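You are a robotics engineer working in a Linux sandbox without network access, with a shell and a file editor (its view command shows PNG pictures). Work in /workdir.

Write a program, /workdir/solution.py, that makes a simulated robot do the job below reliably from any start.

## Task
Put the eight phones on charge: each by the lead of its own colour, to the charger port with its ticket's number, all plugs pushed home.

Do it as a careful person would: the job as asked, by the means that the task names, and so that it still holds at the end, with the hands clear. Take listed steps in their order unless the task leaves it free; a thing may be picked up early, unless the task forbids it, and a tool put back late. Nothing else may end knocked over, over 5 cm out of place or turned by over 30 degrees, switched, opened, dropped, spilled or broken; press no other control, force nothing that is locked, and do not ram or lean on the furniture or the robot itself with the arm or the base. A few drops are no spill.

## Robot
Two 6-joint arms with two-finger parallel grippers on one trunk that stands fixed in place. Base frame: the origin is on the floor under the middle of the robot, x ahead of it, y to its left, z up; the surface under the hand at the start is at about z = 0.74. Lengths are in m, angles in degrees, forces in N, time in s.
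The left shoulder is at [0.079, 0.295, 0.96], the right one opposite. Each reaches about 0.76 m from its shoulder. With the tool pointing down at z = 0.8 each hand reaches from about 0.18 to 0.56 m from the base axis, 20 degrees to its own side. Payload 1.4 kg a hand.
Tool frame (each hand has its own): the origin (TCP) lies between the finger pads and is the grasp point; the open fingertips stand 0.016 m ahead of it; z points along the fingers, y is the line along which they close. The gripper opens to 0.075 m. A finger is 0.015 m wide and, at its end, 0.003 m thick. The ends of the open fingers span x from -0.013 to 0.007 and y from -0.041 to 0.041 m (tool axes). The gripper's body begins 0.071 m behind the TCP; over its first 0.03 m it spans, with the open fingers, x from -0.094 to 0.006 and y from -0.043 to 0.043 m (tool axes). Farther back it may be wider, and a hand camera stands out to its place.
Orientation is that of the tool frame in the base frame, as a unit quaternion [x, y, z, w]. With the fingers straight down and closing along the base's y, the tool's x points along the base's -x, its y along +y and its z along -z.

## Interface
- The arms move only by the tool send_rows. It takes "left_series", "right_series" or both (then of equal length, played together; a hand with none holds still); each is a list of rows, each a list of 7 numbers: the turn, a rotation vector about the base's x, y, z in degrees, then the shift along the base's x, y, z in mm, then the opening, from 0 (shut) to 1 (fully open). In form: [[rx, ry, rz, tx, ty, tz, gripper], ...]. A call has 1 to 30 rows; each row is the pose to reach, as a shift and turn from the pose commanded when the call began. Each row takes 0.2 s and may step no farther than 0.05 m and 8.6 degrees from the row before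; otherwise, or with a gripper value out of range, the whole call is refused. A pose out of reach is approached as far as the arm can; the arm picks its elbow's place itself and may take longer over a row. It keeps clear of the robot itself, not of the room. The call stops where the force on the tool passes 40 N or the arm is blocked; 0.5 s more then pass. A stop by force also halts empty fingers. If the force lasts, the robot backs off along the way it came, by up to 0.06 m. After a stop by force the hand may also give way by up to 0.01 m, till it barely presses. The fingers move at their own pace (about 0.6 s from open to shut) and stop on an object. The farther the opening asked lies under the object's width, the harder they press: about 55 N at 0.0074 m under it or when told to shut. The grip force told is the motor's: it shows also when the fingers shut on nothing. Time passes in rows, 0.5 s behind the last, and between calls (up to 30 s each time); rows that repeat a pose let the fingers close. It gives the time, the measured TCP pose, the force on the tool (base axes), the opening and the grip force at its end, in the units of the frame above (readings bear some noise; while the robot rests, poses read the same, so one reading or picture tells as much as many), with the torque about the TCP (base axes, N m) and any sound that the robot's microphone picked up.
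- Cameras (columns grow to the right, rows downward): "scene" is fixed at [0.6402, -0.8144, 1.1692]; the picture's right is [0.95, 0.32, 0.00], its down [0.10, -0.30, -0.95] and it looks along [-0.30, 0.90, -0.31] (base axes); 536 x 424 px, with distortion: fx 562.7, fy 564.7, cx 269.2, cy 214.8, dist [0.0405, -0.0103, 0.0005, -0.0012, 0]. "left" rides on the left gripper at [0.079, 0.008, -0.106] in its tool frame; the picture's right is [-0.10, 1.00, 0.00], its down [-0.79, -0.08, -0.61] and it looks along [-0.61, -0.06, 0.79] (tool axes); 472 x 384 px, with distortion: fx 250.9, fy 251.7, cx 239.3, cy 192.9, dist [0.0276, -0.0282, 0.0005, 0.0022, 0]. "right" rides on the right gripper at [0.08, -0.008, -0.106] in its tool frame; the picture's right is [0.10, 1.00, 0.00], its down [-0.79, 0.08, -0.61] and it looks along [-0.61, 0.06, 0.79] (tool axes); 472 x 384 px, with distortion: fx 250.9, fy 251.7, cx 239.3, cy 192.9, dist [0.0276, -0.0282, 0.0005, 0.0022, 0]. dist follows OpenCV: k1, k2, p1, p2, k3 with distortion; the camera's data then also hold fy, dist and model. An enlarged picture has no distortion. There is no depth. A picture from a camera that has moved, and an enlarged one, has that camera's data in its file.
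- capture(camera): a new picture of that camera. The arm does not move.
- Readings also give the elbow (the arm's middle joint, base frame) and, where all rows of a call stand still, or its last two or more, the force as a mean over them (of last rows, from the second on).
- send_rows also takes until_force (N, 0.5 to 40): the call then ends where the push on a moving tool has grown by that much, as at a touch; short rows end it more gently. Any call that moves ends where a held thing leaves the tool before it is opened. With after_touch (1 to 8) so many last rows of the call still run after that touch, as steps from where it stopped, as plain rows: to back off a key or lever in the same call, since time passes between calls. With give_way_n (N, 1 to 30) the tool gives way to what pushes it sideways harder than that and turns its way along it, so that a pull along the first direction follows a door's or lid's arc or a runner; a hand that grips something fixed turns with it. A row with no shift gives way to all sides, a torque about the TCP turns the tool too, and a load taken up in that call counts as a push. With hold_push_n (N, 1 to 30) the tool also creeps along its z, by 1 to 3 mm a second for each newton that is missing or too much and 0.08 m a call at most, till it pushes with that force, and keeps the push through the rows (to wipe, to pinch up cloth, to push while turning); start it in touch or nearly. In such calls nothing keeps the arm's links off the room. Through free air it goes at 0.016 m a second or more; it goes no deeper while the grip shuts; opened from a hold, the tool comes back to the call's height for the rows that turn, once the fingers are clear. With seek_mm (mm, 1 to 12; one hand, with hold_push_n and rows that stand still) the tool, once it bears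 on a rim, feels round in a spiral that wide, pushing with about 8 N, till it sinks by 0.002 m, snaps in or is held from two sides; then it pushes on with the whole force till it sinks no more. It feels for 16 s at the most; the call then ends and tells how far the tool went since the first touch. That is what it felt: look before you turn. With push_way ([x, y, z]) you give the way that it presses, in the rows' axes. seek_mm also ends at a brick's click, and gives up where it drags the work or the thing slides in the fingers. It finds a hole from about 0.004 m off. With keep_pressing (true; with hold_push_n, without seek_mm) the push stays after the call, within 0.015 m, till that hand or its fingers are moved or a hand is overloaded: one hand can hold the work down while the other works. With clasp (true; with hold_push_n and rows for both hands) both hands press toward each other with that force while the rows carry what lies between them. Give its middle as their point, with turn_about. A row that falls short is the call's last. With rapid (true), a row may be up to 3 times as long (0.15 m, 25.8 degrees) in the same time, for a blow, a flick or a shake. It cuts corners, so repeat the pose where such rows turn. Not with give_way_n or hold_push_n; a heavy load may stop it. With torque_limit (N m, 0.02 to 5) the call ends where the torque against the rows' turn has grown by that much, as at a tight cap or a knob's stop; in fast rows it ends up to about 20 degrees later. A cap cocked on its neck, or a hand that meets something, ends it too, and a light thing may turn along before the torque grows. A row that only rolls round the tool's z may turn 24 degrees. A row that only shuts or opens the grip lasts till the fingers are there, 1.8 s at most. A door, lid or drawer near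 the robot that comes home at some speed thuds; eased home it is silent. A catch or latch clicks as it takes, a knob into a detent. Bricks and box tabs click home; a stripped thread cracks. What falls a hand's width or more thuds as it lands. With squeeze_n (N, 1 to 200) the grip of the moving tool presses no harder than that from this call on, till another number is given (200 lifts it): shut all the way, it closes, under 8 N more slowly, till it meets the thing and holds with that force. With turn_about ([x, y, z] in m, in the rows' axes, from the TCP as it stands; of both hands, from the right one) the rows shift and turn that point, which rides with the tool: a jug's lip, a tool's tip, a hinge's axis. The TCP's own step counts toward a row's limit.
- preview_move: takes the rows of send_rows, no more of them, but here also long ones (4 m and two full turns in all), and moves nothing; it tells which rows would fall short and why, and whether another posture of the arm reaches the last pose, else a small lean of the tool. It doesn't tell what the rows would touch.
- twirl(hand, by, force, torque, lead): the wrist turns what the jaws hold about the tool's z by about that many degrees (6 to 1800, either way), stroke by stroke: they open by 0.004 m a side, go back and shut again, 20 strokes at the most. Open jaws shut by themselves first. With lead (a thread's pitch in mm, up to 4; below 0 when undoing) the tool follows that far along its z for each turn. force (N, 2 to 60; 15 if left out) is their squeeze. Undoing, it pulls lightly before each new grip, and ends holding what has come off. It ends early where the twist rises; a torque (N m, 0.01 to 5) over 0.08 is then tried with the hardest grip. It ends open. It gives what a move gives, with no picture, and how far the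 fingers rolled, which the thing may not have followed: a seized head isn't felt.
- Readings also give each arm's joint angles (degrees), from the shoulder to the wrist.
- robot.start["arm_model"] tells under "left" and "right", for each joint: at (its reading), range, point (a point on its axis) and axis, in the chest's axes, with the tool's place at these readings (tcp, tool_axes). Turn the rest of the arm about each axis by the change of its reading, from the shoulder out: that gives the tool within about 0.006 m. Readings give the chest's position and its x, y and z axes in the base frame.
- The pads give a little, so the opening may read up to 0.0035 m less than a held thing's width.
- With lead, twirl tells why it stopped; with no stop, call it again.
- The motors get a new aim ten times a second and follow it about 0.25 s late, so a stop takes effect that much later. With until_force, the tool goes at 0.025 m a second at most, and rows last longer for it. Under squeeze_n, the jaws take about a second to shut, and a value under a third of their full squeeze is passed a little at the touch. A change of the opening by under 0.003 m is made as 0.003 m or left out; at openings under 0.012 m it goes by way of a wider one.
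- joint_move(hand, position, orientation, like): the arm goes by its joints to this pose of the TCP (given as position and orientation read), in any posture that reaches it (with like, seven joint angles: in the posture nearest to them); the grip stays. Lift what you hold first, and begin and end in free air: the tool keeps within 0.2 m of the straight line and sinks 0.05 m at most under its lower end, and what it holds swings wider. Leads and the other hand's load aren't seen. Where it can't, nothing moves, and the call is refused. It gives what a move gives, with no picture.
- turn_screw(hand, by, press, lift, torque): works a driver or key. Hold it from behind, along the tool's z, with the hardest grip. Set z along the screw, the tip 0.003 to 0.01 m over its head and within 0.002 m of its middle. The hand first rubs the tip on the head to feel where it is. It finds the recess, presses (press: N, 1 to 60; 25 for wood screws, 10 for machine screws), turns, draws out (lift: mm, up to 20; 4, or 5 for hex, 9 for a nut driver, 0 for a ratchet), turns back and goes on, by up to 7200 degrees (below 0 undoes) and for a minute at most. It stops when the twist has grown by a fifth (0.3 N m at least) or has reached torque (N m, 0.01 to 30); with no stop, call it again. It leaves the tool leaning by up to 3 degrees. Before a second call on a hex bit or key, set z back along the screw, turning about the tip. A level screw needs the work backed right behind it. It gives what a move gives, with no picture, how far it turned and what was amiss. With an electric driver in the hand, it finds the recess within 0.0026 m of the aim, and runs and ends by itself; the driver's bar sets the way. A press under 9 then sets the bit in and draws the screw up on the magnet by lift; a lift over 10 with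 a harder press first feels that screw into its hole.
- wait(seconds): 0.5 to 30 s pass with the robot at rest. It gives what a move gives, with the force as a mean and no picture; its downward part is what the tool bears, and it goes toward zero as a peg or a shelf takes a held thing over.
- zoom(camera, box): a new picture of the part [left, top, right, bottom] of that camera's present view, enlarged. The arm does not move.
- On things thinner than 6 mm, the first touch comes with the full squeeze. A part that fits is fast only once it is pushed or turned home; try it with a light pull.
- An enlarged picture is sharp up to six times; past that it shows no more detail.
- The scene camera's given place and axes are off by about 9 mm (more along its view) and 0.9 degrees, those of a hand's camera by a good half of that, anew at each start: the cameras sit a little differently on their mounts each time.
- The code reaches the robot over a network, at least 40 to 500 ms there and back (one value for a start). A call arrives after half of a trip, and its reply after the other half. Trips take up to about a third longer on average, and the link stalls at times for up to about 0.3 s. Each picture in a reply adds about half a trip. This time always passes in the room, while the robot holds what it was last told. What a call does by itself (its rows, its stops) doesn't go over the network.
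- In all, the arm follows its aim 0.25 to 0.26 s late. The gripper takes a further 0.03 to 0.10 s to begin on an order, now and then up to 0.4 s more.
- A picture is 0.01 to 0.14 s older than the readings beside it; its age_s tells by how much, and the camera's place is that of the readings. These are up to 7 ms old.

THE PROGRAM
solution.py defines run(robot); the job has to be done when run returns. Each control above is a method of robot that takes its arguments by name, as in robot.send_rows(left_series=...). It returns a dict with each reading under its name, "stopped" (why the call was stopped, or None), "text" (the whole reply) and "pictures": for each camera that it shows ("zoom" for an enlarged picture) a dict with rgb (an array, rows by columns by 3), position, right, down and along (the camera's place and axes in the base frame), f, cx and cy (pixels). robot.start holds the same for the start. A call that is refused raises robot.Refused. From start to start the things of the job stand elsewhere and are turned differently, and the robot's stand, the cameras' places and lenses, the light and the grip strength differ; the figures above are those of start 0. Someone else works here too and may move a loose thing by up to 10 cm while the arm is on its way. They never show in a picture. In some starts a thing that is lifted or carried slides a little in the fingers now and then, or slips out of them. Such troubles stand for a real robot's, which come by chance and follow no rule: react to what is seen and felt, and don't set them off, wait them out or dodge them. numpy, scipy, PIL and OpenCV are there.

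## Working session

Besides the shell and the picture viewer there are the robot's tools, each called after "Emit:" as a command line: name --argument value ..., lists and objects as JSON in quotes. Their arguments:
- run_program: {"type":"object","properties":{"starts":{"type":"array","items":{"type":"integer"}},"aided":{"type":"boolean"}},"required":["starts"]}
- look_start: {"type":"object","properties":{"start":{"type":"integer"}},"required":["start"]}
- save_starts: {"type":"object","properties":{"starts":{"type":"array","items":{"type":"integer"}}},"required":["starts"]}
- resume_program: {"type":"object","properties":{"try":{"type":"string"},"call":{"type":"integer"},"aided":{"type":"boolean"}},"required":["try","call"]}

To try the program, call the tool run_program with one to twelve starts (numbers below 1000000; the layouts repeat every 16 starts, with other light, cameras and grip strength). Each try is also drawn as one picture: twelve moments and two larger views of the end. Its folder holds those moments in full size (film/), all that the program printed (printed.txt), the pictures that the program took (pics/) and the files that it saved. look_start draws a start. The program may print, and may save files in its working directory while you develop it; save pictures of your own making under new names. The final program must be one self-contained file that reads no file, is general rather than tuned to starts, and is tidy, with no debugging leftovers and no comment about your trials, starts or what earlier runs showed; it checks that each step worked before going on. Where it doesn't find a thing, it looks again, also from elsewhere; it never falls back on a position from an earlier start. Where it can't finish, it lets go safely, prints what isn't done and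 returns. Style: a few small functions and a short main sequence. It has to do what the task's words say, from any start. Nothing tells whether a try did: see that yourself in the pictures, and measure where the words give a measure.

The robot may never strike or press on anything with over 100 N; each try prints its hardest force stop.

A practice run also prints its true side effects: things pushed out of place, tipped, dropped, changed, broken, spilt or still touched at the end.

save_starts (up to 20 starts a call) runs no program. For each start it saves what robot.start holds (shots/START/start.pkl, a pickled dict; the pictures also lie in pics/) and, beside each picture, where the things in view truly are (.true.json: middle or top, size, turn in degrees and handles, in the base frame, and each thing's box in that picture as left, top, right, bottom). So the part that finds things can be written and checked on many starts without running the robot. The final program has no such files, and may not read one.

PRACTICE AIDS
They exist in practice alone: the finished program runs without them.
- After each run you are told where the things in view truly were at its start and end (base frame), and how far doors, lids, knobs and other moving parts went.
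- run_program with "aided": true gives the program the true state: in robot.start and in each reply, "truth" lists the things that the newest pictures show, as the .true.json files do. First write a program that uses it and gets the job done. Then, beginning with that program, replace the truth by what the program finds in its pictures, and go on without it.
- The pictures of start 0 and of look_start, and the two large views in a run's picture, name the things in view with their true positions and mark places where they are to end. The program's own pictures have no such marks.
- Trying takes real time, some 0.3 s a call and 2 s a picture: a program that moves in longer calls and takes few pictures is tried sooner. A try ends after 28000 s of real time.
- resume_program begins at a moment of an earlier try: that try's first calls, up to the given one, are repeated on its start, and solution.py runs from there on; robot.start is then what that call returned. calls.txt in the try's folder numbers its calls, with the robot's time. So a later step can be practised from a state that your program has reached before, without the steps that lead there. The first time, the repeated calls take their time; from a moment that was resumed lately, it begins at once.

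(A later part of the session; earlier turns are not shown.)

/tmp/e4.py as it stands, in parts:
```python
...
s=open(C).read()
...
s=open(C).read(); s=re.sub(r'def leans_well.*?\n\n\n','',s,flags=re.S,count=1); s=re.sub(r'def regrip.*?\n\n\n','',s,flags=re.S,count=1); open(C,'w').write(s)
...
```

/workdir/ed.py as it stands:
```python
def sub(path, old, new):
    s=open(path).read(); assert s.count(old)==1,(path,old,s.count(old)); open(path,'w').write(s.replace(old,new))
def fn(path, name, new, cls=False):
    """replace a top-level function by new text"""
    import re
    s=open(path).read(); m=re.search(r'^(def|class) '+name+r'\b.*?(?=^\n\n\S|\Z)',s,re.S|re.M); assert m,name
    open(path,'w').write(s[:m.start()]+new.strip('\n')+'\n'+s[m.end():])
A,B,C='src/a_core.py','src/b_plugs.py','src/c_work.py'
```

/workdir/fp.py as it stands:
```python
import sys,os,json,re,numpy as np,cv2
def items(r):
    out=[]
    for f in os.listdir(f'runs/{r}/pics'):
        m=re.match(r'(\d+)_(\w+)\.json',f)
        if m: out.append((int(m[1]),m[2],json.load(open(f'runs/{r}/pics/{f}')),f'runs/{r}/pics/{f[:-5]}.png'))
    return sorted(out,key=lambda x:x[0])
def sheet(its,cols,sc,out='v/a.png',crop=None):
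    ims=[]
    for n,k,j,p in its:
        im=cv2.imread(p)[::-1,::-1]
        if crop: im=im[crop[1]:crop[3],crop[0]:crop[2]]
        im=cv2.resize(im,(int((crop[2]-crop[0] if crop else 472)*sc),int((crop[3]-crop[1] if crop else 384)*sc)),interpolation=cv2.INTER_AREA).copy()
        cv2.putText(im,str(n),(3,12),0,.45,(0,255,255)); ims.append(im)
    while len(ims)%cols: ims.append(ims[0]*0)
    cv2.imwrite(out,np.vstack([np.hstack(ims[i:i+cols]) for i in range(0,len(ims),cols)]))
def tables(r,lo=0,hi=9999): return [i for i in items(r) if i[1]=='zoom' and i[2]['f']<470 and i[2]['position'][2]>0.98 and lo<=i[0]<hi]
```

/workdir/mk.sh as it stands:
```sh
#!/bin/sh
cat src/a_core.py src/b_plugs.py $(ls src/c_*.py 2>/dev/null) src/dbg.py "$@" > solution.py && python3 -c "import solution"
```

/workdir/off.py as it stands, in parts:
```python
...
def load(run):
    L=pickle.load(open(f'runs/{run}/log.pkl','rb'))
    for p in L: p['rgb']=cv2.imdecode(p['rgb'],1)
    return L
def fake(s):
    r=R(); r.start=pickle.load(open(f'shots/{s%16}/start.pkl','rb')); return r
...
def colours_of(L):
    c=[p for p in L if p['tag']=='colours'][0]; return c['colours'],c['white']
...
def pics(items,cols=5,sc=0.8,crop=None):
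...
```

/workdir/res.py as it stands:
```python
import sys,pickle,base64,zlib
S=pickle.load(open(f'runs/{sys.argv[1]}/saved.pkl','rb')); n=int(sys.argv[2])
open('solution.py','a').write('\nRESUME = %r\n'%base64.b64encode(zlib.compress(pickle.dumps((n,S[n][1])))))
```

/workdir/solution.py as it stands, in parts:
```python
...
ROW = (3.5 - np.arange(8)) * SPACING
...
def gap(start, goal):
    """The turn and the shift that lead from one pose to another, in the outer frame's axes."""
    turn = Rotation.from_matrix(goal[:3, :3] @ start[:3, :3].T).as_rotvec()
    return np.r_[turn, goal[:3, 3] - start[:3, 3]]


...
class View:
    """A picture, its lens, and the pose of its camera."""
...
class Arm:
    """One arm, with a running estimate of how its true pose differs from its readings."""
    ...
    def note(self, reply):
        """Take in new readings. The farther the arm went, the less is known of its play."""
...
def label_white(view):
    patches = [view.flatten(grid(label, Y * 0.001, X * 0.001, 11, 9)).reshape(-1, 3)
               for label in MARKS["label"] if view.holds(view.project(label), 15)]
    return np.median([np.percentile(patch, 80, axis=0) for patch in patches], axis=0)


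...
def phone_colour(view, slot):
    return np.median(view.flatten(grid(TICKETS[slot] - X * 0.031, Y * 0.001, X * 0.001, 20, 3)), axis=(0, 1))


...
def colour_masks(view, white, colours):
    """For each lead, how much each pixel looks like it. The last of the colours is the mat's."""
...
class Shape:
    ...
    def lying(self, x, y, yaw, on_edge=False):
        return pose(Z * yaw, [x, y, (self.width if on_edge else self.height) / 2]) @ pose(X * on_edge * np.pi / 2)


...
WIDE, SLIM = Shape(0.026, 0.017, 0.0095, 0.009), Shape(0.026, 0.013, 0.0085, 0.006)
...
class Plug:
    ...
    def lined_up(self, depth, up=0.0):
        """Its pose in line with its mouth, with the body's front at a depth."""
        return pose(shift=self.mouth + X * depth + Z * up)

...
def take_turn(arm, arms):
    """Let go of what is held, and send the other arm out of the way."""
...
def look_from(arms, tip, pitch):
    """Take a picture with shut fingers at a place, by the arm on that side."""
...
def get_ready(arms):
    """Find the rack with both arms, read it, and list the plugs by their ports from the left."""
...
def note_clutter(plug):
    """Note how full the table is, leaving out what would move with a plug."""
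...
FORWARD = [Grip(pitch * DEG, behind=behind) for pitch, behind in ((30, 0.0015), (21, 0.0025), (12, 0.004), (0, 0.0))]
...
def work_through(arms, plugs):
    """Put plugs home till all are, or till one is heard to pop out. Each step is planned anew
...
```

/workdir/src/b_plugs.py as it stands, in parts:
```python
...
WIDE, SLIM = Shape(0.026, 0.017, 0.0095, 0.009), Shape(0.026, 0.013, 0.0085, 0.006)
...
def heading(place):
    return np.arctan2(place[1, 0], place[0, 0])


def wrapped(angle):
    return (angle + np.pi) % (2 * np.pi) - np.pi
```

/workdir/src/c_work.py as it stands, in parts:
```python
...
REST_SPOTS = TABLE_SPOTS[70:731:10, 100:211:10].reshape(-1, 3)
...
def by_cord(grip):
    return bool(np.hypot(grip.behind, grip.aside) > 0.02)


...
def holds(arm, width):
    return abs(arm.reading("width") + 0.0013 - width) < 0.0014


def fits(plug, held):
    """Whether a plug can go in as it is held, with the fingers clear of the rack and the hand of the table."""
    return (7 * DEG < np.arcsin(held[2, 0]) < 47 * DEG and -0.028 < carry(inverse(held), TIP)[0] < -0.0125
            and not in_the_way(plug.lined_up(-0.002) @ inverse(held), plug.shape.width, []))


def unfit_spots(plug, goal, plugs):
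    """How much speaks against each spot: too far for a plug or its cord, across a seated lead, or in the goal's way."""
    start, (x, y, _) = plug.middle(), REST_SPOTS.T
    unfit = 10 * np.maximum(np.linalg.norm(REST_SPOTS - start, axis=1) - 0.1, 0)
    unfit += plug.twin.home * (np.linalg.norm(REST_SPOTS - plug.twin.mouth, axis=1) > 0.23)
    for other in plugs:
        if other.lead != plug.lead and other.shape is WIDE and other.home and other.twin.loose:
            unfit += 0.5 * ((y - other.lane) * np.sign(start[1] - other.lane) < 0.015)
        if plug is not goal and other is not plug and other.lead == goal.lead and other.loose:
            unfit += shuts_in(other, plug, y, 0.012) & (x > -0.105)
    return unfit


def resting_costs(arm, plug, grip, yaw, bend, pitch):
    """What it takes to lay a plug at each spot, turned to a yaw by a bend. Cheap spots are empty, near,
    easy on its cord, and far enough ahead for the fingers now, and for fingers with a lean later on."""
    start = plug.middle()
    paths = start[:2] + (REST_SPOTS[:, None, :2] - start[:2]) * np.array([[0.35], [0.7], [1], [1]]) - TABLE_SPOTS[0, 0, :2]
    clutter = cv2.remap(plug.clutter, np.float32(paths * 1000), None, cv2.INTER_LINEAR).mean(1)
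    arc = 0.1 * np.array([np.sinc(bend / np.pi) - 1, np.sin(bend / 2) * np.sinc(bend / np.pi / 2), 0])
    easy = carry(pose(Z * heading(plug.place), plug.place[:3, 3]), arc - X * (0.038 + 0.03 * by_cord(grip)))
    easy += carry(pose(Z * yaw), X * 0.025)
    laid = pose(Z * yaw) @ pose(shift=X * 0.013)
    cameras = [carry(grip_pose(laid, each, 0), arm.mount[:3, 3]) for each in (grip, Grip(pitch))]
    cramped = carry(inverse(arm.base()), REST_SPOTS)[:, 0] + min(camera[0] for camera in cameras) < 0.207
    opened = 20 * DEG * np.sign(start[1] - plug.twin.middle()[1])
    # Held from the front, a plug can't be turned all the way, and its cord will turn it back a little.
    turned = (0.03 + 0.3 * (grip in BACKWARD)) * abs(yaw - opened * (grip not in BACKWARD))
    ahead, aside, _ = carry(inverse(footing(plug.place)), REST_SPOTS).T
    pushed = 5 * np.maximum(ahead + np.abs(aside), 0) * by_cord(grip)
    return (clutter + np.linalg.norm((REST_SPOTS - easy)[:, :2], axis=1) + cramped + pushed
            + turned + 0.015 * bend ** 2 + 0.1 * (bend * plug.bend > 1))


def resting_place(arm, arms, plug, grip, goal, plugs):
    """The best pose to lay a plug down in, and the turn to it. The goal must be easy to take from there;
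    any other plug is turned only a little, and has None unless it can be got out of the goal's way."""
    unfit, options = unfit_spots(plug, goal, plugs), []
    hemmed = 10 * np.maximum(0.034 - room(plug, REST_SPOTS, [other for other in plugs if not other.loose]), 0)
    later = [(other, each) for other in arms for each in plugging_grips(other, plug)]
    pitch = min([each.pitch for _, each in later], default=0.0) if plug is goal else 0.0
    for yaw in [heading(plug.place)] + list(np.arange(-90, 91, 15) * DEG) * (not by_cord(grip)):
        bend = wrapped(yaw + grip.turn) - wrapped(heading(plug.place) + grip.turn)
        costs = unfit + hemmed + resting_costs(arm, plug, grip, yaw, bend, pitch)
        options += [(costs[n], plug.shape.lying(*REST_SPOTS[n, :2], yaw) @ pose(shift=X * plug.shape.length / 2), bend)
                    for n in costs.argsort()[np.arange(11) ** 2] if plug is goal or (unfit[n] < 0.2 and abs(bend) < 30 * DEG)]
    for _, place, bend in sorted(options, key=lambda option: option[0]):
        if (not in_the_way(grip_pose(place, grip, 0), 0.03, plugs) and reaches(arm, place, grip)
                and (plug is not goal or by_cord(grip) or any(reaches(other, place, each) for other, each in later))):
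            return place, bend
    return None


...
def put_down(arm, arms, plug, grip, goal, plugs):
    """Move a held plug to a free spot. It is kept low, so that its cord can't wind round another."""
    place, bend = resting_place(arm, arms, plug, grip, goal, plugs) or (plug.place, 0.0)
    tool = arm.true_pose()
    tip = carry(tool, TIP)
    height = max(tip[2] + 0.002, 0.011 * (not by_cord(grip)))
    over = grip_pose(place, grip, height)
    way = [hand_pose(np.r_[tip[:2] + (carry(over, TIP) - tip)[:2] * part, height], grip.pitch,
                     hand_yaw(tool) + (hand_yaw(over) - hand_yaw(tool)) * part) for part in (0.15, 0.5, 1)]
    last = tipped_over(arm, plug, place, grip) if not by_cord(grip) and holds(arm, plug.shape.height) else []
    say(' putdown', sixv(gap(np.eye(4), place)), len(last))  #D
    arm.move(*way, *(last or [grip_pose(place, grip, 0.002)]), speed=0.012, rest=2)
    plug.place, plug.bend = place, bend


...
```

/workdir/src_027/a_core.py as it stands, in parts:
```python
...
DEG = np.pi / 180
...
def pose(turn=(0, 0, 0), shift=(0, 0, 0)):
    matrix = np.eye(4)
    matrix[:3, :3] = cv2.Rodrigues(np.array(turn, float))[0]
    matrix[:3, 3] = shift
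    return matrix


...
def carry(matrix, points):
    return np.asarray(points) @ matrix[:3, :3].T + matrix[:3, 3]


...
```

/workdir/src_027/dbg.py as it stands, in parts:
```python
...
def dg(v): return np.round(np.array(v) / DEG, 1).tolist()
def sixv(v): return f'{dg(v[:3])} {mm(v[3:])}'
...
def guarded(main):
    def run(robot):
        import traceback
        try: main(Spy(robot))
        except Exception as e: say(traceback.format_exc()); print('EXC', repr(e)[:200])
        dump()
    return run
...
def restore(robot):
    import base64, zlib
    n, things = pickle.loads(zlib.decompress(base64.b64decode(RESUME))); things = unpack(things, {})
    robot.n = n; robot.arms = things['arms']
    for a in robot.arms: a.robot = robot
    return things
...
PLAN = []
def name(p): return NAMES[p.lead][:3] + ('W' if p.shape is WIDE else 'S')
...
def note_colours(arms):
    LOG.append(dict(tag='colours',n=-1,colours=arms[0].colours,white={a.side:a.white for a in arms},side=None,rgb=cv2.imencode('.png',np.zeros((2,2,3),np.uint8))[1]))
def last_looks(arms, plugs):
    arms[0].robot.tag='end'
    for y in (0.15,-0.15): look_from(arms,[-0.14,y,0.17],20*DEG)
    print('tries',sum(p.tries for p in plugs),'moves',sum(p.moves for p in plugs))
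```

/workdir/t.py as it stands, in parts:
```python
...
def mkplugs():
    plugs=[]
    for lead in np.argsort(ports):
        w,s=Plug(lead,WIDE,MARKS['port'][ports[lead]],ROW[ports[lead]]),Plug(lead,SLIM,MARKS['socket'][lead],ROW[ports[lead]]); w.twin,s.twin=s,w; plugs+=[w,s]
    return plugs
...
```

View /workdir/v/a.png

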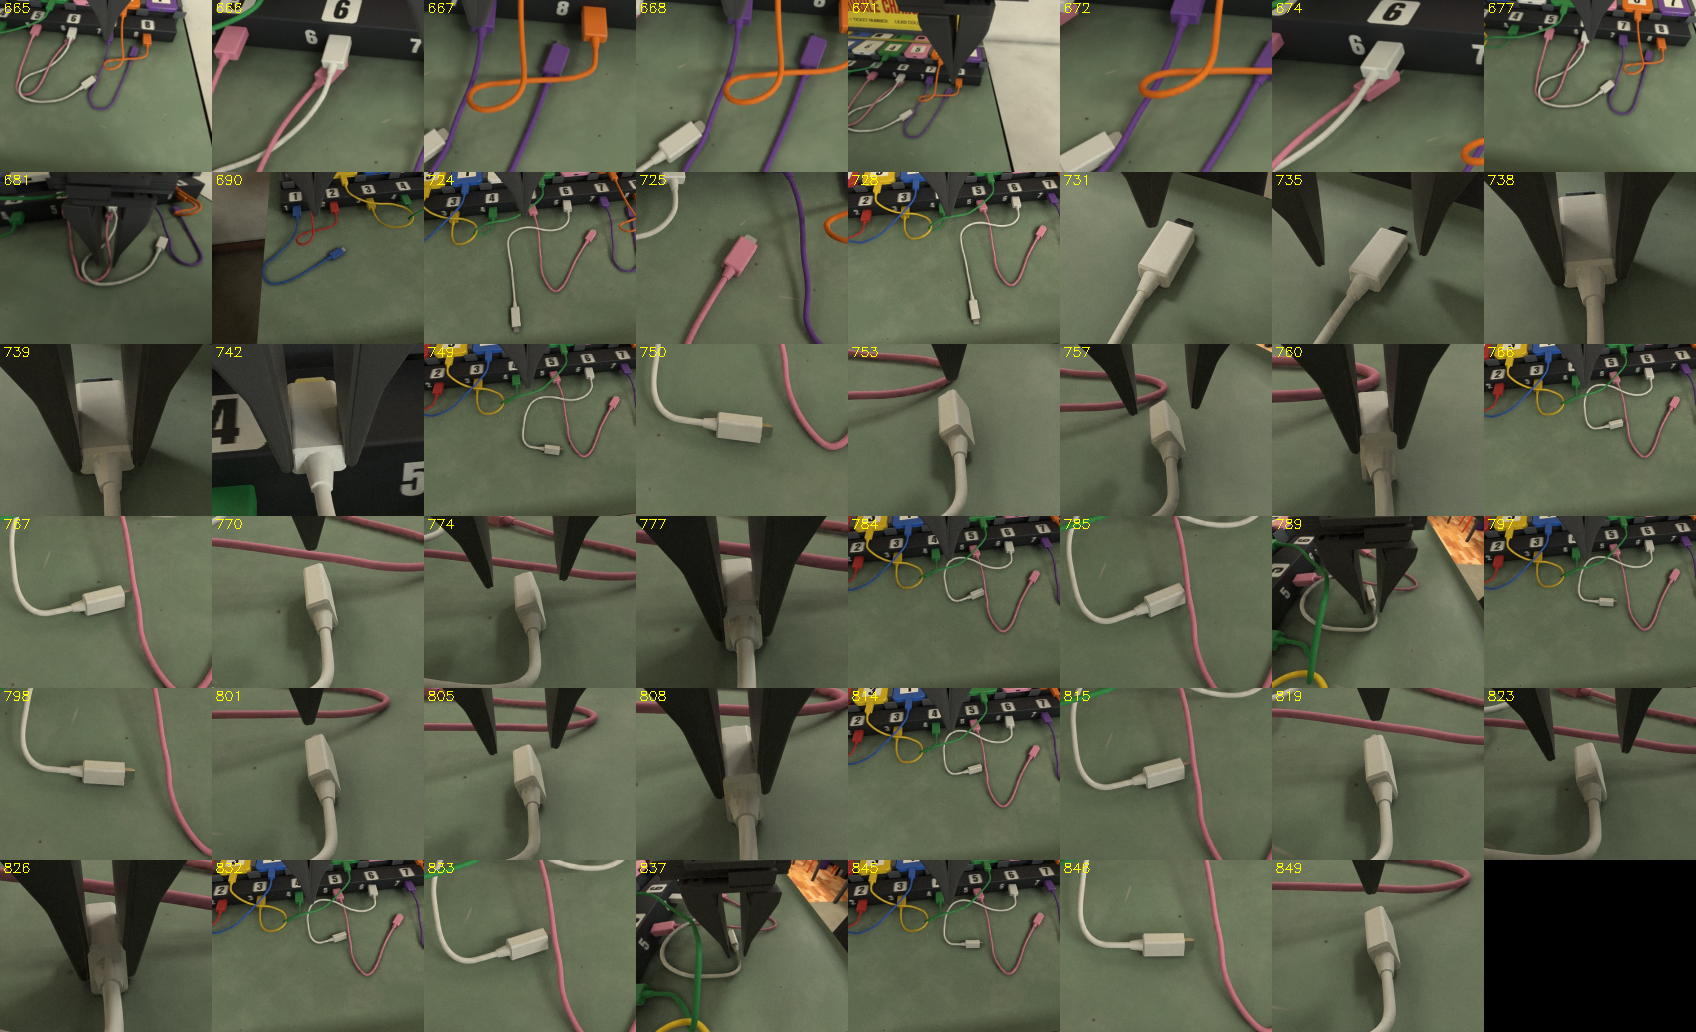

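```bash
cd /workdir; sed -n 738,750p runs/028_start215/calls.txt | tr '\n' ';'; echo; python3 - <<'E'
exec(open('/workdir/fp.py').read())
for i in items('028_start215'):
    if 727<=i[0]<750: print(i[0],i[1],i[2]['position'],np.round(i[2]['along'],2),np.round(i[2]['right'],2),i[2]['f'])
I=[i for i in items('028_start215') if i[0] in (730,734,738,739,741,742)]
sheet(I,3,1.0)
E
```

```text
738 1185.8 s zoom;739 1187.0 s zoom;740 1192.4 s send_rows;741 1192.7 s capture;742 1193.3 s zoom;743 1196.1 s send_rows;744 1197.3 s send_rows;745 1197.6 s capture;746 1198.1 s zoom;747 1201.0 s send_rows;748 1202.2 s send_rows;749 1202.5 s zoom;750 1206.2 s send_rows;
727 left [0.2006, 0.1391, 1.1027] [ 0.62 -0.04 -0.78] [0.13 0.99 0.04] 250.9
728 zoom [0.2006, 0.1391, 1.1027] [ 0.62 -0.04 -0.78] [0.13 0.99 0.04] 429.5
730 left [0.365, 0.1434, 0.8715] [-0.71 -0.31 -0.64] [ 0.43 -0.9  -0.05] 250.9
731 zoom [0.365, 0.1434, 0.8716] [-0.71 -0.31 -0.64] [ 0.43 -0.9  -0.05] 886.3
734 left [0.362, 0.1489, 0.8526] [-0.7  -0.33 -0.63] [ 0.46 -0.89 -0.05] 250.9
735 zoom [0.362, 0.1489, 0.8526] [-0.7  -0.33 -0.63] [ 0.46 -0.89 -0.05] 817.9
738 zoom [0.36, 0.149, 0.8417] [-0.7  -0.33 -0.63] [ 0.46 -0.89 -0.04] 1247.7
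739 zoom [0.36, 0.149, 0.8417] [-0.7  -0.33 -0.64] [ 0.46 -0.89 -0.04] 1251.8
741 left [0.3545, 0.1155, 0.9066] [ 0.7  -0.05 -0.71] [0.12 0.99 0.05] 250.9
742 zoom [0.3545, 0.1155, 0.9065] [ 0.7  -0.05 -0.71] [0.12 0.99 0.05] 1251.8
748 left [0.2017, 0.1317, 1.1013] [ 0.62 -0.05 -0.79] [0.14 0.99 0.04] 250.9
749 zoom [0.2017, 0.1317, 1.1013] [ 0.62 -0.05 -0.79] [0.14 0.99 0.04] 429.8
```

View /workdir/v/a.png

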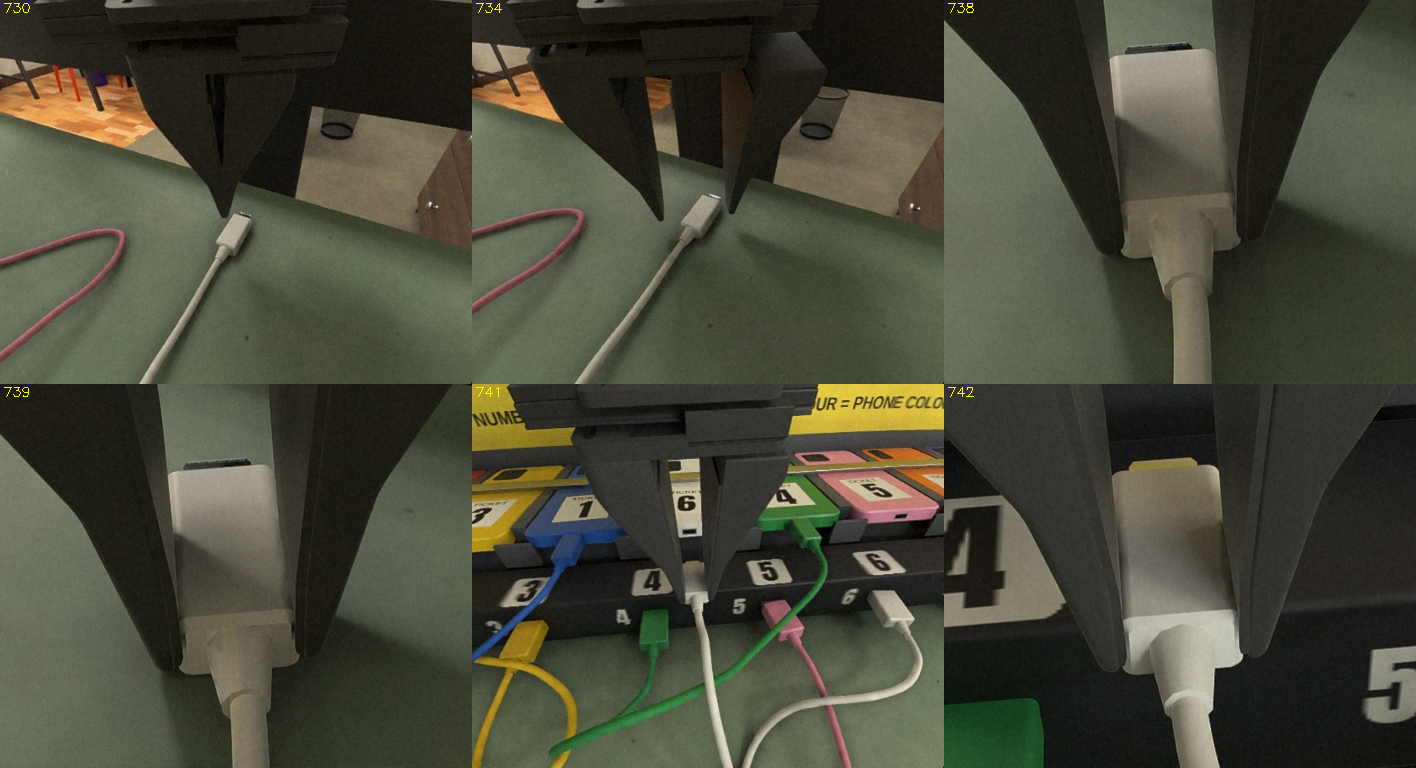

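Emit:
save_starts --starts '[215]'

```text
shots/215: start.pkl, pics/000_scene.true.json, pics/000_right.true.json, pics/000_left.true.json
```

```bash
cd /workdir; cp -r src src_028; cat > e1.py <<'E'
from ed import *
sub(C,'''    return (7 * DEG < np.arcsin(held[2, 0])''','''    return (3 * DEG < np.arcsin(held[2, 0])''')
sub(C,'''def resting_costs(''','''def strain(plug, yaw):
    """How far each spot is from where a plug's cord would run to its seated twin in one easy, flat curve."""
    turn = wrapped(yaw - np.pi)
    spot = carry(plug.twin.place @ pose(Z * turn / 2, -X * 0.038), -X * 0.22 * np.sinc(turn / np.pi / 2))
    return 5 * np.linalg.norm((REST_SPOTS - spot - carry(pose(Z * yaw), X * 0.025))[:, :2], axis=1) + (abs(yaw) < 40 * DEG)


def resting_costs(''')
sub(C,'''def resting_place(arm, arms, plug, grip, goal, plugs):''','''def resting_place(arm, arms, plug, grip, goal, plugs, twisted=False):''')
sub(C,'''        costs = unfit + hemmed + resting_costs(arm, plug, grip, yaw, bend, pitch)''','''        costs = (strain(plug, yaw) if twisted else unfit) + hemmed + resting_costs(arm, plug, grip, yaw, bend, pitch)''')
sub(C,'''for n in costs.argsort()[np.arange(11) ** 2] if plug''','''for n in costs.argsort()[np.arange(21 if twisted else 11) ** 2]
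                    if plug''')
sub(C,'''    """Move a held plug to a free spot. It is kept low, so that its cord can't wind round another."""
    place, bend = resting_place(arm, arms, plug, grip, goal, plugs) or (plug.place, 0.0)
''','''    """Move a held plug to a free spot. It is kept low, so that its cord can't wind round another.

    One that its bent cord keeps from lying flat is carried over the others to where the cord is at ease."""
    flat = by_cord(grip) or holds(arm, plug.shape.width)
    twisted = plug.twin.home and not flat
    place, bend = resting_place(arm, arms, plug, grip, goal, plugs, twisted) or (plug.place, 0.0)
''')
sub(C,'''    height = max(tip[2] + 0.002, 0.011 * (not by_cord(grip)))''','''    height = max(tip[2] + 0.002, 0.011 * (not by_cord(grip)), 0.06 * twisted)''')
sub(C,'''if not by_cord(grip) and holds(arm, plug.shape.height) else []''','''if not flat and holds(arm, plug.shape.height) else []''')
E
python3 e1.py; grep -n -A32 "^def resting_place" src/c_work.py | head -50; cat t11.py; python3 -c "
import pickle;s=pickle.load(open('shots/215/start.pkl','rb'));print(s.keys()); print(s['pictures']['left'].keys())"; sed -n 540,544p runs/027_start111/calls.txt; head -3 runs/027_start111/calls.txt;  python3 -c "
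import pickle;print(pickle.load(open('runs/027_start111/saved.pkl','rb')).keys())"
```

```text
581:def resting_place(arm, arms, plug, grip, goal, plugs, twisted=False):
582-    """The best pose to lay a plug down in, and the turn to it. The goal must be easy to take from there;
583-    any other plug is turned only a little, and has None unless it can be got out of the goal's way."""
584-    unfit, options = unfit_spots(plug, goal, plugs), []
585-    hemmed = 10 * np.maximum(0.034 - room(plug, REST_SPOTS, [other for other in plugs if not other.loose]), 0)
586-    later = [(other, each) for other in arms for each in plugging_grips(other, plug)]
587-    pitch = min([each.pitch for _, each in later], default=0.0) if plug is goal else 0.0
588-    for yaw in [heading(plug.place)] + list(np.arange(-90, 91, 15) * DEG) * (not by_cord(grip)):
589-        bend = wrapped(yaw + grip.turn) - wrapped(heading(plug.place) + grip.turn)
590-        costs = (strain(plug, yaw) if twisted else unfit) + hemmed + resting_costs(arm, plug, grip, yaw, bend, pitch)
591-        options += [(costs[n], plug.shape.lying(*REST_SPOTS[n, :2], yaw) @ pose(shift=X * plug.shape.length / 2), bend)
592-                    for n in costs.argsort()[np.arange(21 if twisted else 11) ** 2]
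593-                    if plug is goal or (unfit[n] < 0.2 and abs(bend) < 30 * DEG)]
594-    for _, place, bend in sorted(options, key=lambda option: option[0]):
595-        if (not in_the_way(grip_pose(place, grip, 0), 0.03, plugs) and reaches(arm, place, grip)
596-                and (plug is not goal or by_cord(grip) or any(reaches(other, place, each) for other, each in later))):
597-            return place, bend
598-    return None
599-
600-
601-def tipped_over(arm, plug, place, grip):
602-    """The hand rolled so far that a plug held on its edge falls flat, with the wrist clear of the rack."""
603-    for roll in 43 * DEG * (-1) ** (plug.tries + plug.moves) * np.array([1, -1]):
604-        tool = shifted(place @ pose(X * roll) @ inverse(place) @ grip_pose(place, grip, 0.002), Z * 0.006)
605-        if carry(tool, -Z * 0.25)[0] < -0.08 and arm.solve(tool) is not None:
606-            return [tool]
607-    return []
608-
609-
610-def put_down(arm, arms, plug, grip, goal, plugs):
611-    """Move a held plug to a free spot. It is kept low, so that its cord can't wind round another.
612-
613-    One that its bent cord keeps from lying flat is carried over the others to where the cord is at ease."""
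# exercise handle() on logged pictures with a mock arm
from off import *
from t import mkplugs
import off,time,re
ims=[]
for r in sys.argv[1:]:
  L=load(r); C,W=colours_of(L); rb=fake(int(r[9:])); rb.t=0; arms=[Arm(rb,s) for s in ('left','right')]; plugs=mkplugs()
  for a in arms:
    a.state=[p for p in L if p['side']==a.side][-1]['state']; a.white=W[a.side]; a.colours=C
  LOG.append({})
  def move(self,*goals,speed=0,rest=0):
    for g in goals: self.joints=self.reach(g)
  Arm.move=move; Arm.set_opening=lambda s,w:setattr(s,'opening',w); Arm.let_go=lambda s:None; Arm.look=lambda s:None
  Arm.reading=lambda s,n: np.array(0.002 if s.robot.tag=='cord' else cur.shape.width-0.0013)
  off.see_held=lambda a,p,g:g; Arm.zoom=lambda s,*k: vs
  def push(a,p,h,s): p.home=True; say('pushed'); return True
  off.push=push
  homes={}; H=set(); 
  for l in open(f'runs/{r}/notes.txt'):
    w=l.split()
    if not w: continue
    if w[0]=='==': homes[int(w[2])]=set(H)
    if w[0]=='PLUG': c=w[1][:3]+w[2][0].upper()
    if w[0]=='BACK': c=w[1]
    if w[0]=='push' and w[-1]=='True': H.add(c)
  survs={}; out=[]; seen=set()
  for p in L:
    if p['tag']=='table' and 'lead' in p: survs[p['lead'],p['wide']]=p
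    if p['tag']=='hover' and p.get('box') and 'lead' in p and (p['lead'],p['wide']) in survs and p['n']<720:
        s=survs[p['lead'],p['wide']]
        if s['n'] in seen: continue
        seen.add(s['n']); vs=View(s,s['place']); ms=colour_masks(vs,W[s['side']],C)
        cur=[q for q in plugs if q.lead==p['lead'] and (q.shape is WIDE)==p['wide']][0]
        H=homes[max(k for k in homes if k<p['n'])]
        for q in plugs:
            q.home=name(q) in H and q is not cur; q.drags=np.int64(0); q.misses=0
            if q.home: q.place=q.lined_up(0)
        if cur.twin.loose:
            f=[f for f in likely_plugs(vs,ms[cur.lead],[WIDE,SLIM]) if f[1] is cur.twin.shape]
            if f: cur.twin.place=f[0][2]
        P0=cur.place=p['plug']; cur.from_above=(vs,ms); note_clutter(cur); G=cord_grips(cur)
        off.see_closely=lambda a,pl,near,yaws,earlier=():(near,0.9,None,False)
        NOTES.clear(); t=time.time(); rb.tag=''
        try: handle(arms,cur,cur,plugs)
        except Trouble as e: say('T',e)
        g=[n for n in NOTES if n.split()[0]=='grip'][-1].split()
        if g[2:5]!=['30','0','2'] or 'pushed' not in NOTES:
            out.append(f"{s['n']}{name(cur)} {'/'.join(g[2:5])} r{g[-1]}"+('!' if 'pushed' in NOTES else '')+''.join(n for n in NOTES if n[0]=='T'))
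            if int(g[4])>10 or float(g[-1])<22:
                im=bgr(s); draw(im,vs,cur.shape,P0,(255,255,0)); draw(im,vs,cur.shape,cur.place,(255,0,255))
                for q in G: cv2.circle(im,vs.project(carry(footing(P0),[-q.behind,q.aside,0.002])).astype(int),5 if round(q.behind*1000)==int(g[4]) else 1,(255,255,255),1)
                im=im[::-1,::-1][:300,60:412].copy(); cv2.putText(im,f"{r[9:]} {s['n']} r{g[-1]}",(3,290),0,.45,(0,255,255)); ims.append(cv2.resize(im,None,fx=.77,fy=.77,interpolation=cv2.INTER_AREA))
  print(r,' | '.join(out))
sheet(ims[:28],7)
dict_keys(['stopped', 'text', 'time_s', 'left_position', 'left_orientation', 'left_force', 'left_torque', 'left_width', 'left_grip_force', 'left_joint angles', 'left_elbow', 'right_position', 'right_orientation', 'right_force', 'right_torque', 'right_width', 'right_grip_force', 'right_joint angles', 'right_elbow', 'chest position', 'chest axes', 'pictures', 'arm_model'])
dict_keys(['position', 'right', 'down', 'along', 'f', 'cx', 'cy', 'fy', 'dist', 'model', 'age_s', 'rgb'])
540 773.7 s send_rows
541 773.9 s zoom
542 778.2 s send_rows
543 779.3 s send_rows
544 781.0 s send_rows
1 3.4 s send_rows
2 5.3 s send_rows
3 5.5 s capture
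dict_keys([484, 542, 554, 571])
```

```bash
cd /workdir; cat > src/x10.py <<'E'
def resumed(robot):
    import base64, zlib
    if robot.start['time_s'] < 1000:
        S=restore(robot); arms,plugs=S['arms'],S['plugs']
    else:
        now=robot.start; st=pickle.loads(zlib.decompress(base64.b64decode(START)))
        for k in st['pictures']: st['pictures'][k]['rgb']=np.zeros((384,472,3),np.uint8)
        robot.start=st; arms=[Arm(robot,s) for s in ('left','right')]; robot.arms=arms
        for a in arms: a.note(now)
        def read_rack(arms):
            colours=[]
            for slot in range(8):
                if slot % 2 == 0:
                    arm, view = look_from(arms, [-0.03, ROW[slot] - 0.055, 0.16], 30 * DEG); arm.white = label_white(view)
                colours.append(phone_colour(view, slot) / arm.white)
            return np.array(colours), np.array([1,2,0,5,3,4,7,6])
        real=survey; globals().update(read_rack=read_rack, survey=lambda *a: None)
        plugs=get_ready(arms); globals().update(survey=real)
        for p in plugs:
            if name(p) not in ('whiS','pinS','purS'): p.home, p.place = True, p.lined_up(0)
            if name(p)=='whiS': p.place=p.shape.lying(-0.13,-0.04,0)
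    note_colours(arms)
    w=[p for p in plugs if name(p)=='whiS'][0]; w.tries=1
    def limited(plugs):
        PLAN[:]=['whiS',0]
        return (None,None) if w.home or w.tries>=8 else (w,w)
    globals()['next_step']=limited
    work_through(arms,plugs); print('not done:',[name(p) for p in plugs if not p.home]); last_looks(arms,plugs); take_turn(None,arms)
run=guarded(resumed)
E
cat > mk10.sh <<'E'
./mk.sh src/x10.py && python3 res.py 027_start111 542 && python3 - <<'F'
import pickle,zlib,base64
s=pickle.load(open('shots/215/start.pkl','rb'))
for k in s['pictures']: s['pictures'][k]['rgb']=None
open('solution.py','a').write('START = %r\n'%base64.b64encode(zlib.compress(pickle.dumps(s))))
F
E
sh mk10.sh; timeout 500 python3 t11.py 025_start101 2>&1 | tail -3 | cut -c1-200
cat > t18.py <<'E'
exec(open('off.py').read())
from t import mkplugs
L=load('027_start111'); C,W=colours_of(L); rb=fake(111); arms=[Arm(rb,s) for s in ('left','right')]; plugs=mkplugs()
for a in arms:
    a.state=[p for p in L if p['side']=='left'][-1]['state']; a.white=W[a.side]; a.colours=C
arms[1].state[:15]=0
s=[p for p in L if p['tag']=='table' and p.get('box') and 554<p['n']<563][0]; vs=View(s,s['place']); ms=colour_masks(vs,W[s['side']],C)
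for q in plugs:
    q.home=name(q) not in ['bluS', 'greS', 'pinS', 'whiS', 'purW', 'purS', 'oraS']
    if q.home: q.place=q.lined_up(0)
cur=[q for q in plugs if name(q)=='whiS'][0]; cur.from_above=(vs,ms)
for P in ([p for p in L if p['n']==567][0]['plug'], SLIM.lying(-0.12,-0.05,-np.pi/2,True)):
    cur.place=P; note_clutter(cur); t=time.time()
    pl,b=resting_place(arms[0],arms,cur,FORWARD[2],cur,plugs,True); print(sixv(gap(np.eye(4),pl)),dg(b),time.time()-t)
E
python3 t18.py
```

```text
025_start101 390greS 21/0/2 r21.8 | 615pinS 21/0/2 r46.6!
[0.0, 0.0, 45.0] [-160.8, 69.2, 4.8] 40.6 0.05093860626220703
[0.0, 0.0, 45.0] [-160.8, 69.2, 4.8] 135.0 0.049021244049072266
```

```bash
cd /workdir; cat > e1.py <<'E'
from ed import *
fn(C,'strain','''def strain(plug, yaw):
    """How far each spot is from where a plug's cord would run to its seated twin in one easy, flat curve.
    The plug keeps pointing to the side that it points to now, so that the cord isn't wound up more."""
    turn = wrapped(yaw - np.pi)
    boot = carry(plug.twin.place @ pose(Z * turn / 2, -X * 0.038), -X * 0.22 * np.sinc(turn / np.pi / 2))
    apart = np.linalg.norm((REST_SPOTS - boot - carry(pose(Z * yaw), X * 0.025))[:, :2], axis=1)
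    return 5 * apart + 2 * (abs(yaw) < 40 * DEG or yaw * heading(plug.place) < -0.3) + 2 * taut(plug)
''')
sub(C,'''    unfit += plug.twin.home * (np.linalg.norm(REST_SPOTS - plug.twin.mouth, axis=1) > 0.23)
''','''    unfit += plug.twin.home * taut(plug)
''')
sub(C,'''def unfit_spots(''','''def taut(plug):
    """The spots that lie too far from its twin's mouth for a plug's cord."""
    return np.linalg.norm(REST_SPOTS - plug.twin.mouth, axis=1) > 0.23


def unfit_spots(''')
E
python3 e1.py; python3 t18.py; sh mk10.sh
```

```text
[0.0, 0.0, 45.0] [-160.8, 69.2, 4.8] 40.6 0.05058455467224121
[0.0, 0.0, -45.0] [-90.8, -99.2, 4.8] 45.0 0.04541611671447754
```

```bash
cd /workdir; cat >> t18.py <<'E'
print(cur.twin.mouth,cur.lane,cur.twin.place[:3,3], [(name(p),p.lane) for p in plugs][::2])
E
python3 t18.py; grep -n -A8 "def mkplugs" t.py
```

```text
[0.0, 0.0, 45.0] [-160.8, 69.2, 4.8] 40.6 0.051218271255493164
[0.0, 0.0, -45.0] [-90.8, -99.2, 4.8] 45.0 0.0470736026763916
[0.0441 0.013  0.0575] -0.123 [-0.1     -0.123    0.00425] [('bluS', np.float64(0.28700000000000003)), ('redS', np.float64(0.20500000000000002)), ('yelS', np.float64(0.123)), ('greS', np.float64(0.041)), ('pinS', np.float64(-0.041)), ('whiS', np.float64(-0.123)), ('purS', np.float64(-0.20500000000000002)), ('oraS', np.float64(-0.28700000000000003))]
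4:def mkplugs():
5-    plugs=[]
6-    for lead in np.argsort(ports):
7-        w,s=Plug(lead,WIDE,MARKS['port'][ports[lead]],ROW[ports[lead]]),Plug(lead,SLIM,MARKS['socket'][lead],ROW[ports[lead]]); w.twin,s.twin=s,w; plugs+=[w,s]
8-    return plugs
9-class A: pass
10-if __name__=='__main__':
11-  ims=[]
12-  for r in ['016_start16','016_start17','016_start18','016_start19','016_start20','016_start23','016_start25','016_start31']:
```

```bash
cd /workdir; sed -i "1s/.*/from off import */; \$d" t18.py; python3 t18.py
```

```text
[0.0, 0.0, 60.0] [-113.5, 71.3, 4.2] 55.6 0.07371091842651367
[0.0, 0.0, -90.0] [-160.0, -243.0, 4.2] 0.0 0.5631608963012695
```

Emit:
resume_program --try "028_start215" --call 747

```text
start 215: the program ran to its end; ended at 1480 s after 145 calls; force stops 0; side effects: none; picture: runs/030_start215/film.png
truly, at the start (base frame, m): red charging lead middle [0.311, 0.274, 0.742]; red wide plug middle [0.392, 0.307, 0.745], turned -81.0 degrees; red slim plug middle [0.397, 0.267, 0.744], turned -81.0 degrees; yellow charging lead middle [0.324, 0.091, 0.742]; yellow wide plug middle [0.399, 0.136, 0.745], turned -72.0 degrees; yellow slim plug middle [0.41, 0.098, 0.744], turned -72.0 degrees; blue charging lead middle [0.319, 0.412, 0.742]; blue wide plug middle [0.403, 0.392, 0.745], turned -117.0 degrees; blue slim plug middle [0.384, 0.357, 0.744], turned -117.0 degrees; white charging lead middle [0.262, -0.024, 0.744]; white wide plug middle [0.344, -0.029, 0.745], turned -109.0 degrees; white slim plug middle [0.341, -0.067, 0.744], turned -107.0 degrees; green charging lead middle [0.243, 0.194, 0.742]; green wide plug middle [0.33, 0.198, 0.745], turned -100.0 degrees; green slim plug middle [0.322,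 0.159, 0.744], turned -100.0 degrees; pink charging lead middle [0.259, 0.03, 0.744]
truly, at the end (base frame, m): red charging lead middle [0.406, 0.343, 0.78]; red wide plug middle [0.454, 0.294, 0.76], turned -90.0 degrees; red slim plug middle [0.497, 0.348, 0.798], turned -90.0 degrees; yellow charging lead middle [0.416, 0.205, 0.779]; yellow wide plug middle [0.454, 0.212, 0.76], turned -90.0 degrees; yellow slim plug middle [0.497, 0.266, 0.797], turned -90.0 degrees; blue charging lead middle [0.414, 0.273, 0.774]; blue wide plug middle [0.454, 0.376, 0.76], turned -89.0 degrees; blue slim plug middle [0.497, 0.184, 0.798], turned -90.0 degrees; white charging lead middle [0.331, -0.049, 0.748]; white wide plug middle [0.453, -0.033, 0.76], turned -94.0 degrees; white slim plug middle [0.326, -0.149, 0.748], turned -135.0 degrees; green charging lead middle [0.41, 0.097, 0.79]; green wide plug middle [0.454, 0.131, 0.76], turned -90.0 degrees; green slim plug middle [0.497, 0.02, 0.798], turned -90.0 degrees; pink charging lead middle [0.344, 0.018, 0.749]
not done: ['pinS', 'whiS', 'purS']
tries 8 moves 0
```

Emit:
resume_program --try "027_start111" --call 542

```text
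start 111: the program ran to its end; ended at 977 s after 127 calls; force stops 0; side effects: none; picture: runs/031_start111/film.png
truly, at the start (base frame, m): red charging lead middle [0.295, 0.248, 0.742]; red wide plug middle [0.364, 0.302, 0.745], turned -65.0 degrees; red slim plug middle [0.38, 0.265, 0.744], turned -65.0 degrees; yellow charging lead middle [0.338, 0.114, 0.742]; yellow wide plug middle [0.419, 0.145, 0.745], turned -83.0 degrees; yellow slim plug middle [0.423, 0.105, 0.744], turned -83.0 degrees; blue charging lead middle [0.233, 0.354, 0.742]; blue wide plug middle [0.312, 0.391, 0.745], turned -78.0 degrees; blue slim plug middle [0.319, 0.351, 0.744], turned -78.0 degrees; white charging lead middle [0.299, -0.052, 0.742]; white wide plug middle [0.384, -0.033, 0.745], turned -90.0 degrees; white slim plug middle [0.382, -0.073, 0.744], turned -90.0 degrees; green charging lead middle [0.232, 0.15, 0.743]; green wide plug middle [0.316, 0.16, 0.745], turned -97.0 degrees; green slim plug middle [0.315, 0.119, 0.745], turned -99.0 degrees; pink charging lead middle [0.339, 0.013, 0.742]
truly, at the end (base frame, m): red charging lead middle [0.405, 0.342, 0.781]; red wide plug middle [0.454, 0.294, 0.76], turned -90.0 degrees; red slim plug middle [0.497, 0.348, 0.798], turned -90.0 degrees; yellow charging lead middle [0.404, 0.239, 0.767]; yellow wide plug middle [0.454, 0.212, 0.76], turned -90.0 degrees; yellow slim plug middle [0.497, 0.266, 0.798], turned -90.0 degrees; blue charging lead middle [0.356, 0.394, 0.746]; blue wide plug middle [0.454, 0.376, 0.76], turned -91.0 degrees; blue slim plug middle [0.367, 0.307, 0.744], turned -153.0 degrees; white charging lead middle [0.352, 0.039, 0.754]; white wide plug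 middle [0.455, -0.034, 0.76], turned -90.0 degrees; white slim plug middle [0.357, 0.145, 0.747], turned -63.0 degrees; green charging lead middle [0.391, 0.17, 0.756]; green wide plug middle [0.454, 0.13, 0.76], turned -90.0 degrees; green slim plug middle [0.392, 0.091, 0.747], turned -4.0 degrees; pink charging lead middle [0.361, 0.037, 0.747]
not done: ['bluS', 'greS', 'pinS', 'whiS', 'purW', 'purS', 'oraS']
tries 11 moves 0
```

```bash
cd /workdir; for r in 030_start215 031_start111; do python3 summ.py -f $r | cut -c1-200; grep "see low" runs/$r/notes.txt | cut -c1-70; done; cat > t16.py <<'E'
from off import *
it=[]
for r in ('030_start215','031_start111'):
    L=load(r); it.append((r,[p['n'] for p in L if p['tag'] in('table','low') and p.get('box')][:14]))
pics(it,cols=7,sc=0.52)
E
python3 t16.py
```

```text
## 030_start215
[28] whiS S.88 C.99 H.95^3 L.88 w7.2 PUT(-114,-311,-60,r1)
[45] whiS S.86 C.83 G0/-3/30r14 w4.6 PUT(-118,-256,-25,r0)
[59] whiS S.89 C.84 G0/-3/30r14 w4.4 PUT(-140,-258,-39,r0)
[72] whiS S.88 C.86 H.99^4 L.86 w7.4 PUT(-114,-311,-60,r1)
[90] whiS S.85 C.85 G0/-40/65r15 w2.5 PUT(-138,-266,-25,r0)
[104] whiS S.89 C1.0 G0/-3/30r7 w4.2 PUT(-164,-141,-60,r0)
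[118] whiS S.87 C.81 H.92^5 L.87 w7.2 PUT(-170,-283,-90,r1) <[137] ['the left wrist leant on something, up to 6 N']> <[138] ['the left wrist leant on something, up to 4 N']>
  see low 0.88 [49.4, -61.0, -86.7] [-125.0, -19.1, 6.6] moved [0.3, -
  see low 0.86 [51.4, -19.4, -44.8] [-139.7, -257.6, 8.5] moved [-0.4,
  see low 0.87 [59.5, -31.1, -54.5] [-167.5, -147.4, 9.4] moved [-0.3,
## 031_start111
[542] whiS S.74 C.94^3 G0/60/51r13 dn[-0.9,1.2,3.5] w0.0 <'its cord was missed')>
[554] whiS S.8 C.79^8 G12/0/4 H.88^5 G21/0/2 H.93 L.94 w14.1 PUT(-114,71,60,r0)
[576] whiS S.76 C.78 H1.0^4 L.84 w7.4 PUT(-114,71,60,r1)
[593] whiS S.73 C.78 H1.0^4 L.82 w7.4 PUT(-114,71,60,r1)
[610] whiS S.7 C1.0 H.71 L.97 w7.5 PUT(-114,71,60,r1)
[627] whiS S.71 C.78 H.77^6 L.69 w7.4 PUT(-114,71,60,r1)
[644] whiS S.72 C1.0 H.98 L.41 w7.4 PUT(-114,71,60,r1)
  see low 0.94 [-33.5, 11.9, 8.5] [-38.2, 85.7, 13.7] moved [0.1, -0.1
  see low 0.84 [-67.1, -10.5, 31.5] [-111.0, 66.2, 8.8] moved [-0.7, 0
  see low 0.82 [-69.0, -16.0, 26.5] [-99.3, 64.3, 8.5] moved [-0.2, 0.
  see low 0.97 [105.8, 24.3, 15.0] [-94.1, 61.5, 8.5] moved [0.2, -0.1
  see low 0.69 [-69.9, -14.6, 25.8] [-98.5, 61.4, 8.1] moved [0.5, -0.
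  see low 0.41 [91.3, 23.3, 21.4] [-95.8, 65.9, 6.6] moved [1.3, 0.9, 
```

View /workdir/v/a.png

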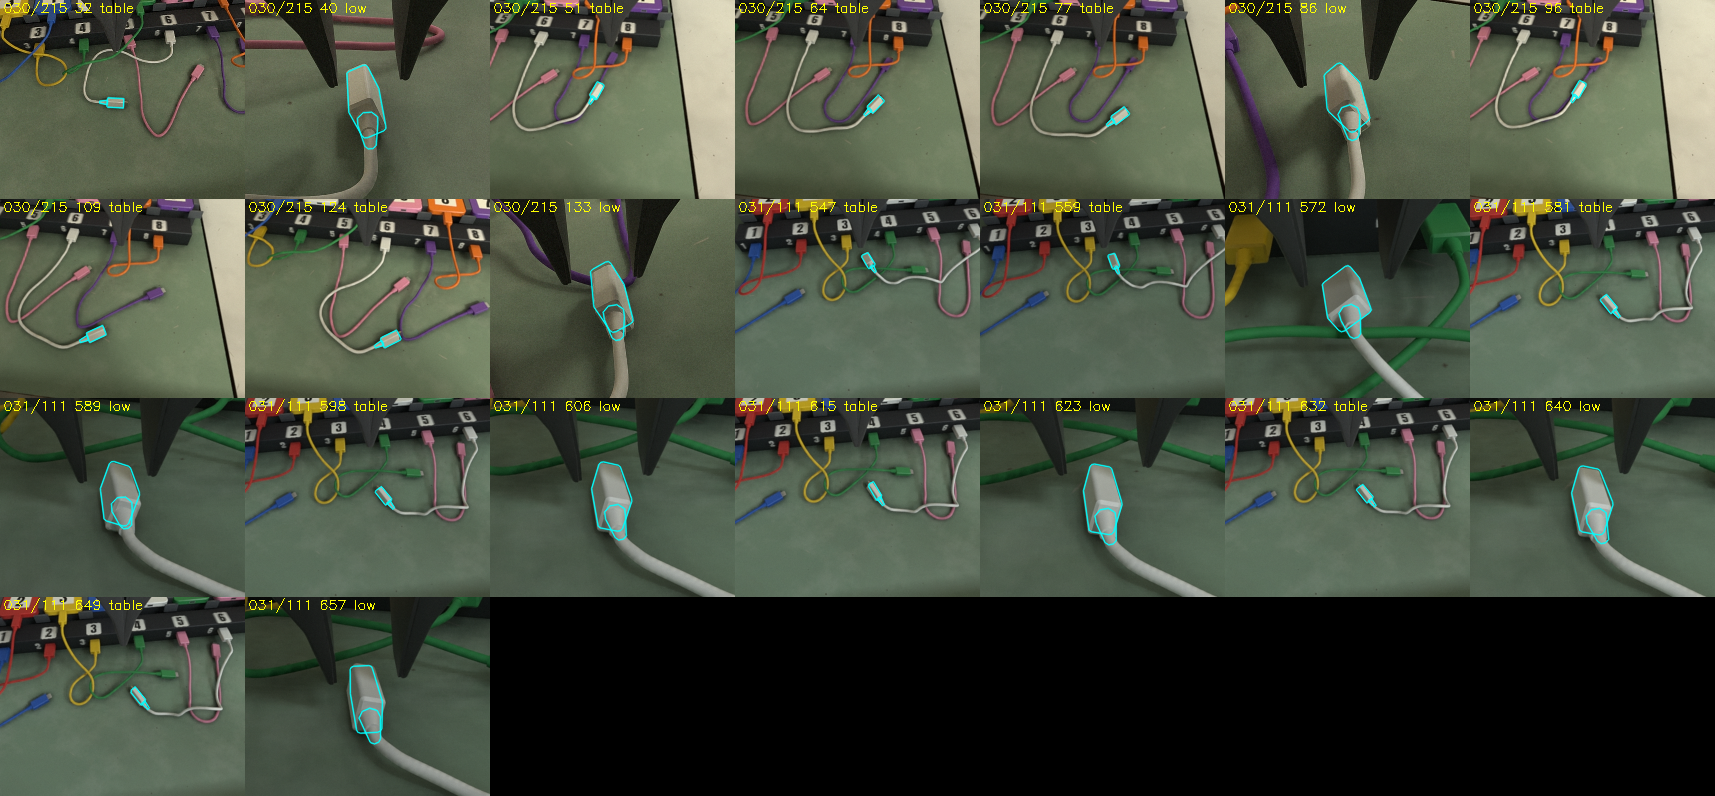

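```bash
cd /workdir; cat > e1.py <<'E'
from ed import *
fn(C,'strain','''def strain(plug, yaw):
    """How far each spot and a yaw are from letting a lead take its own shape: a narrow U, the wide end on the left."""
    spot = [-0.06, plug.twin.mouth[1] + (0.05 if plug.shape is WIDE else -0.05), 0]
    return 5 * np.linalg.norm(REST_SPOTS - spot, axis=1) + abs(yaw)
''')
sub(C,'''def taut(plug):
    """The spots that lie too far from its twin's mouth for a plug's cord."""
    return np.linalg.norm(REST_SPOTS - plug.twin.mouth, axis=1) > 0.23


''','')
sub(C,'''    unfit += plug.twin.home * taut(plug)
''','''    unfit += plug.twin.home * (np.linalg.norm(REST_SPOTS - plug.twin.mouth, axis=1) > 0.23)
''')
E
python3 e1.py; sed -i 's/w.tries>=8/w.tries>=6/' src/x10.py; python3 t18.py; sh mk10.sh
```

```text
[0.0, 0.0, 0.0] [-47.0, -170.0, 4.2] -4.4 0.07215142250061035
[0.0, 0.0, 0.0] [-47.0, -170.0, 4.2] 90.0 0.06967830657958984
```

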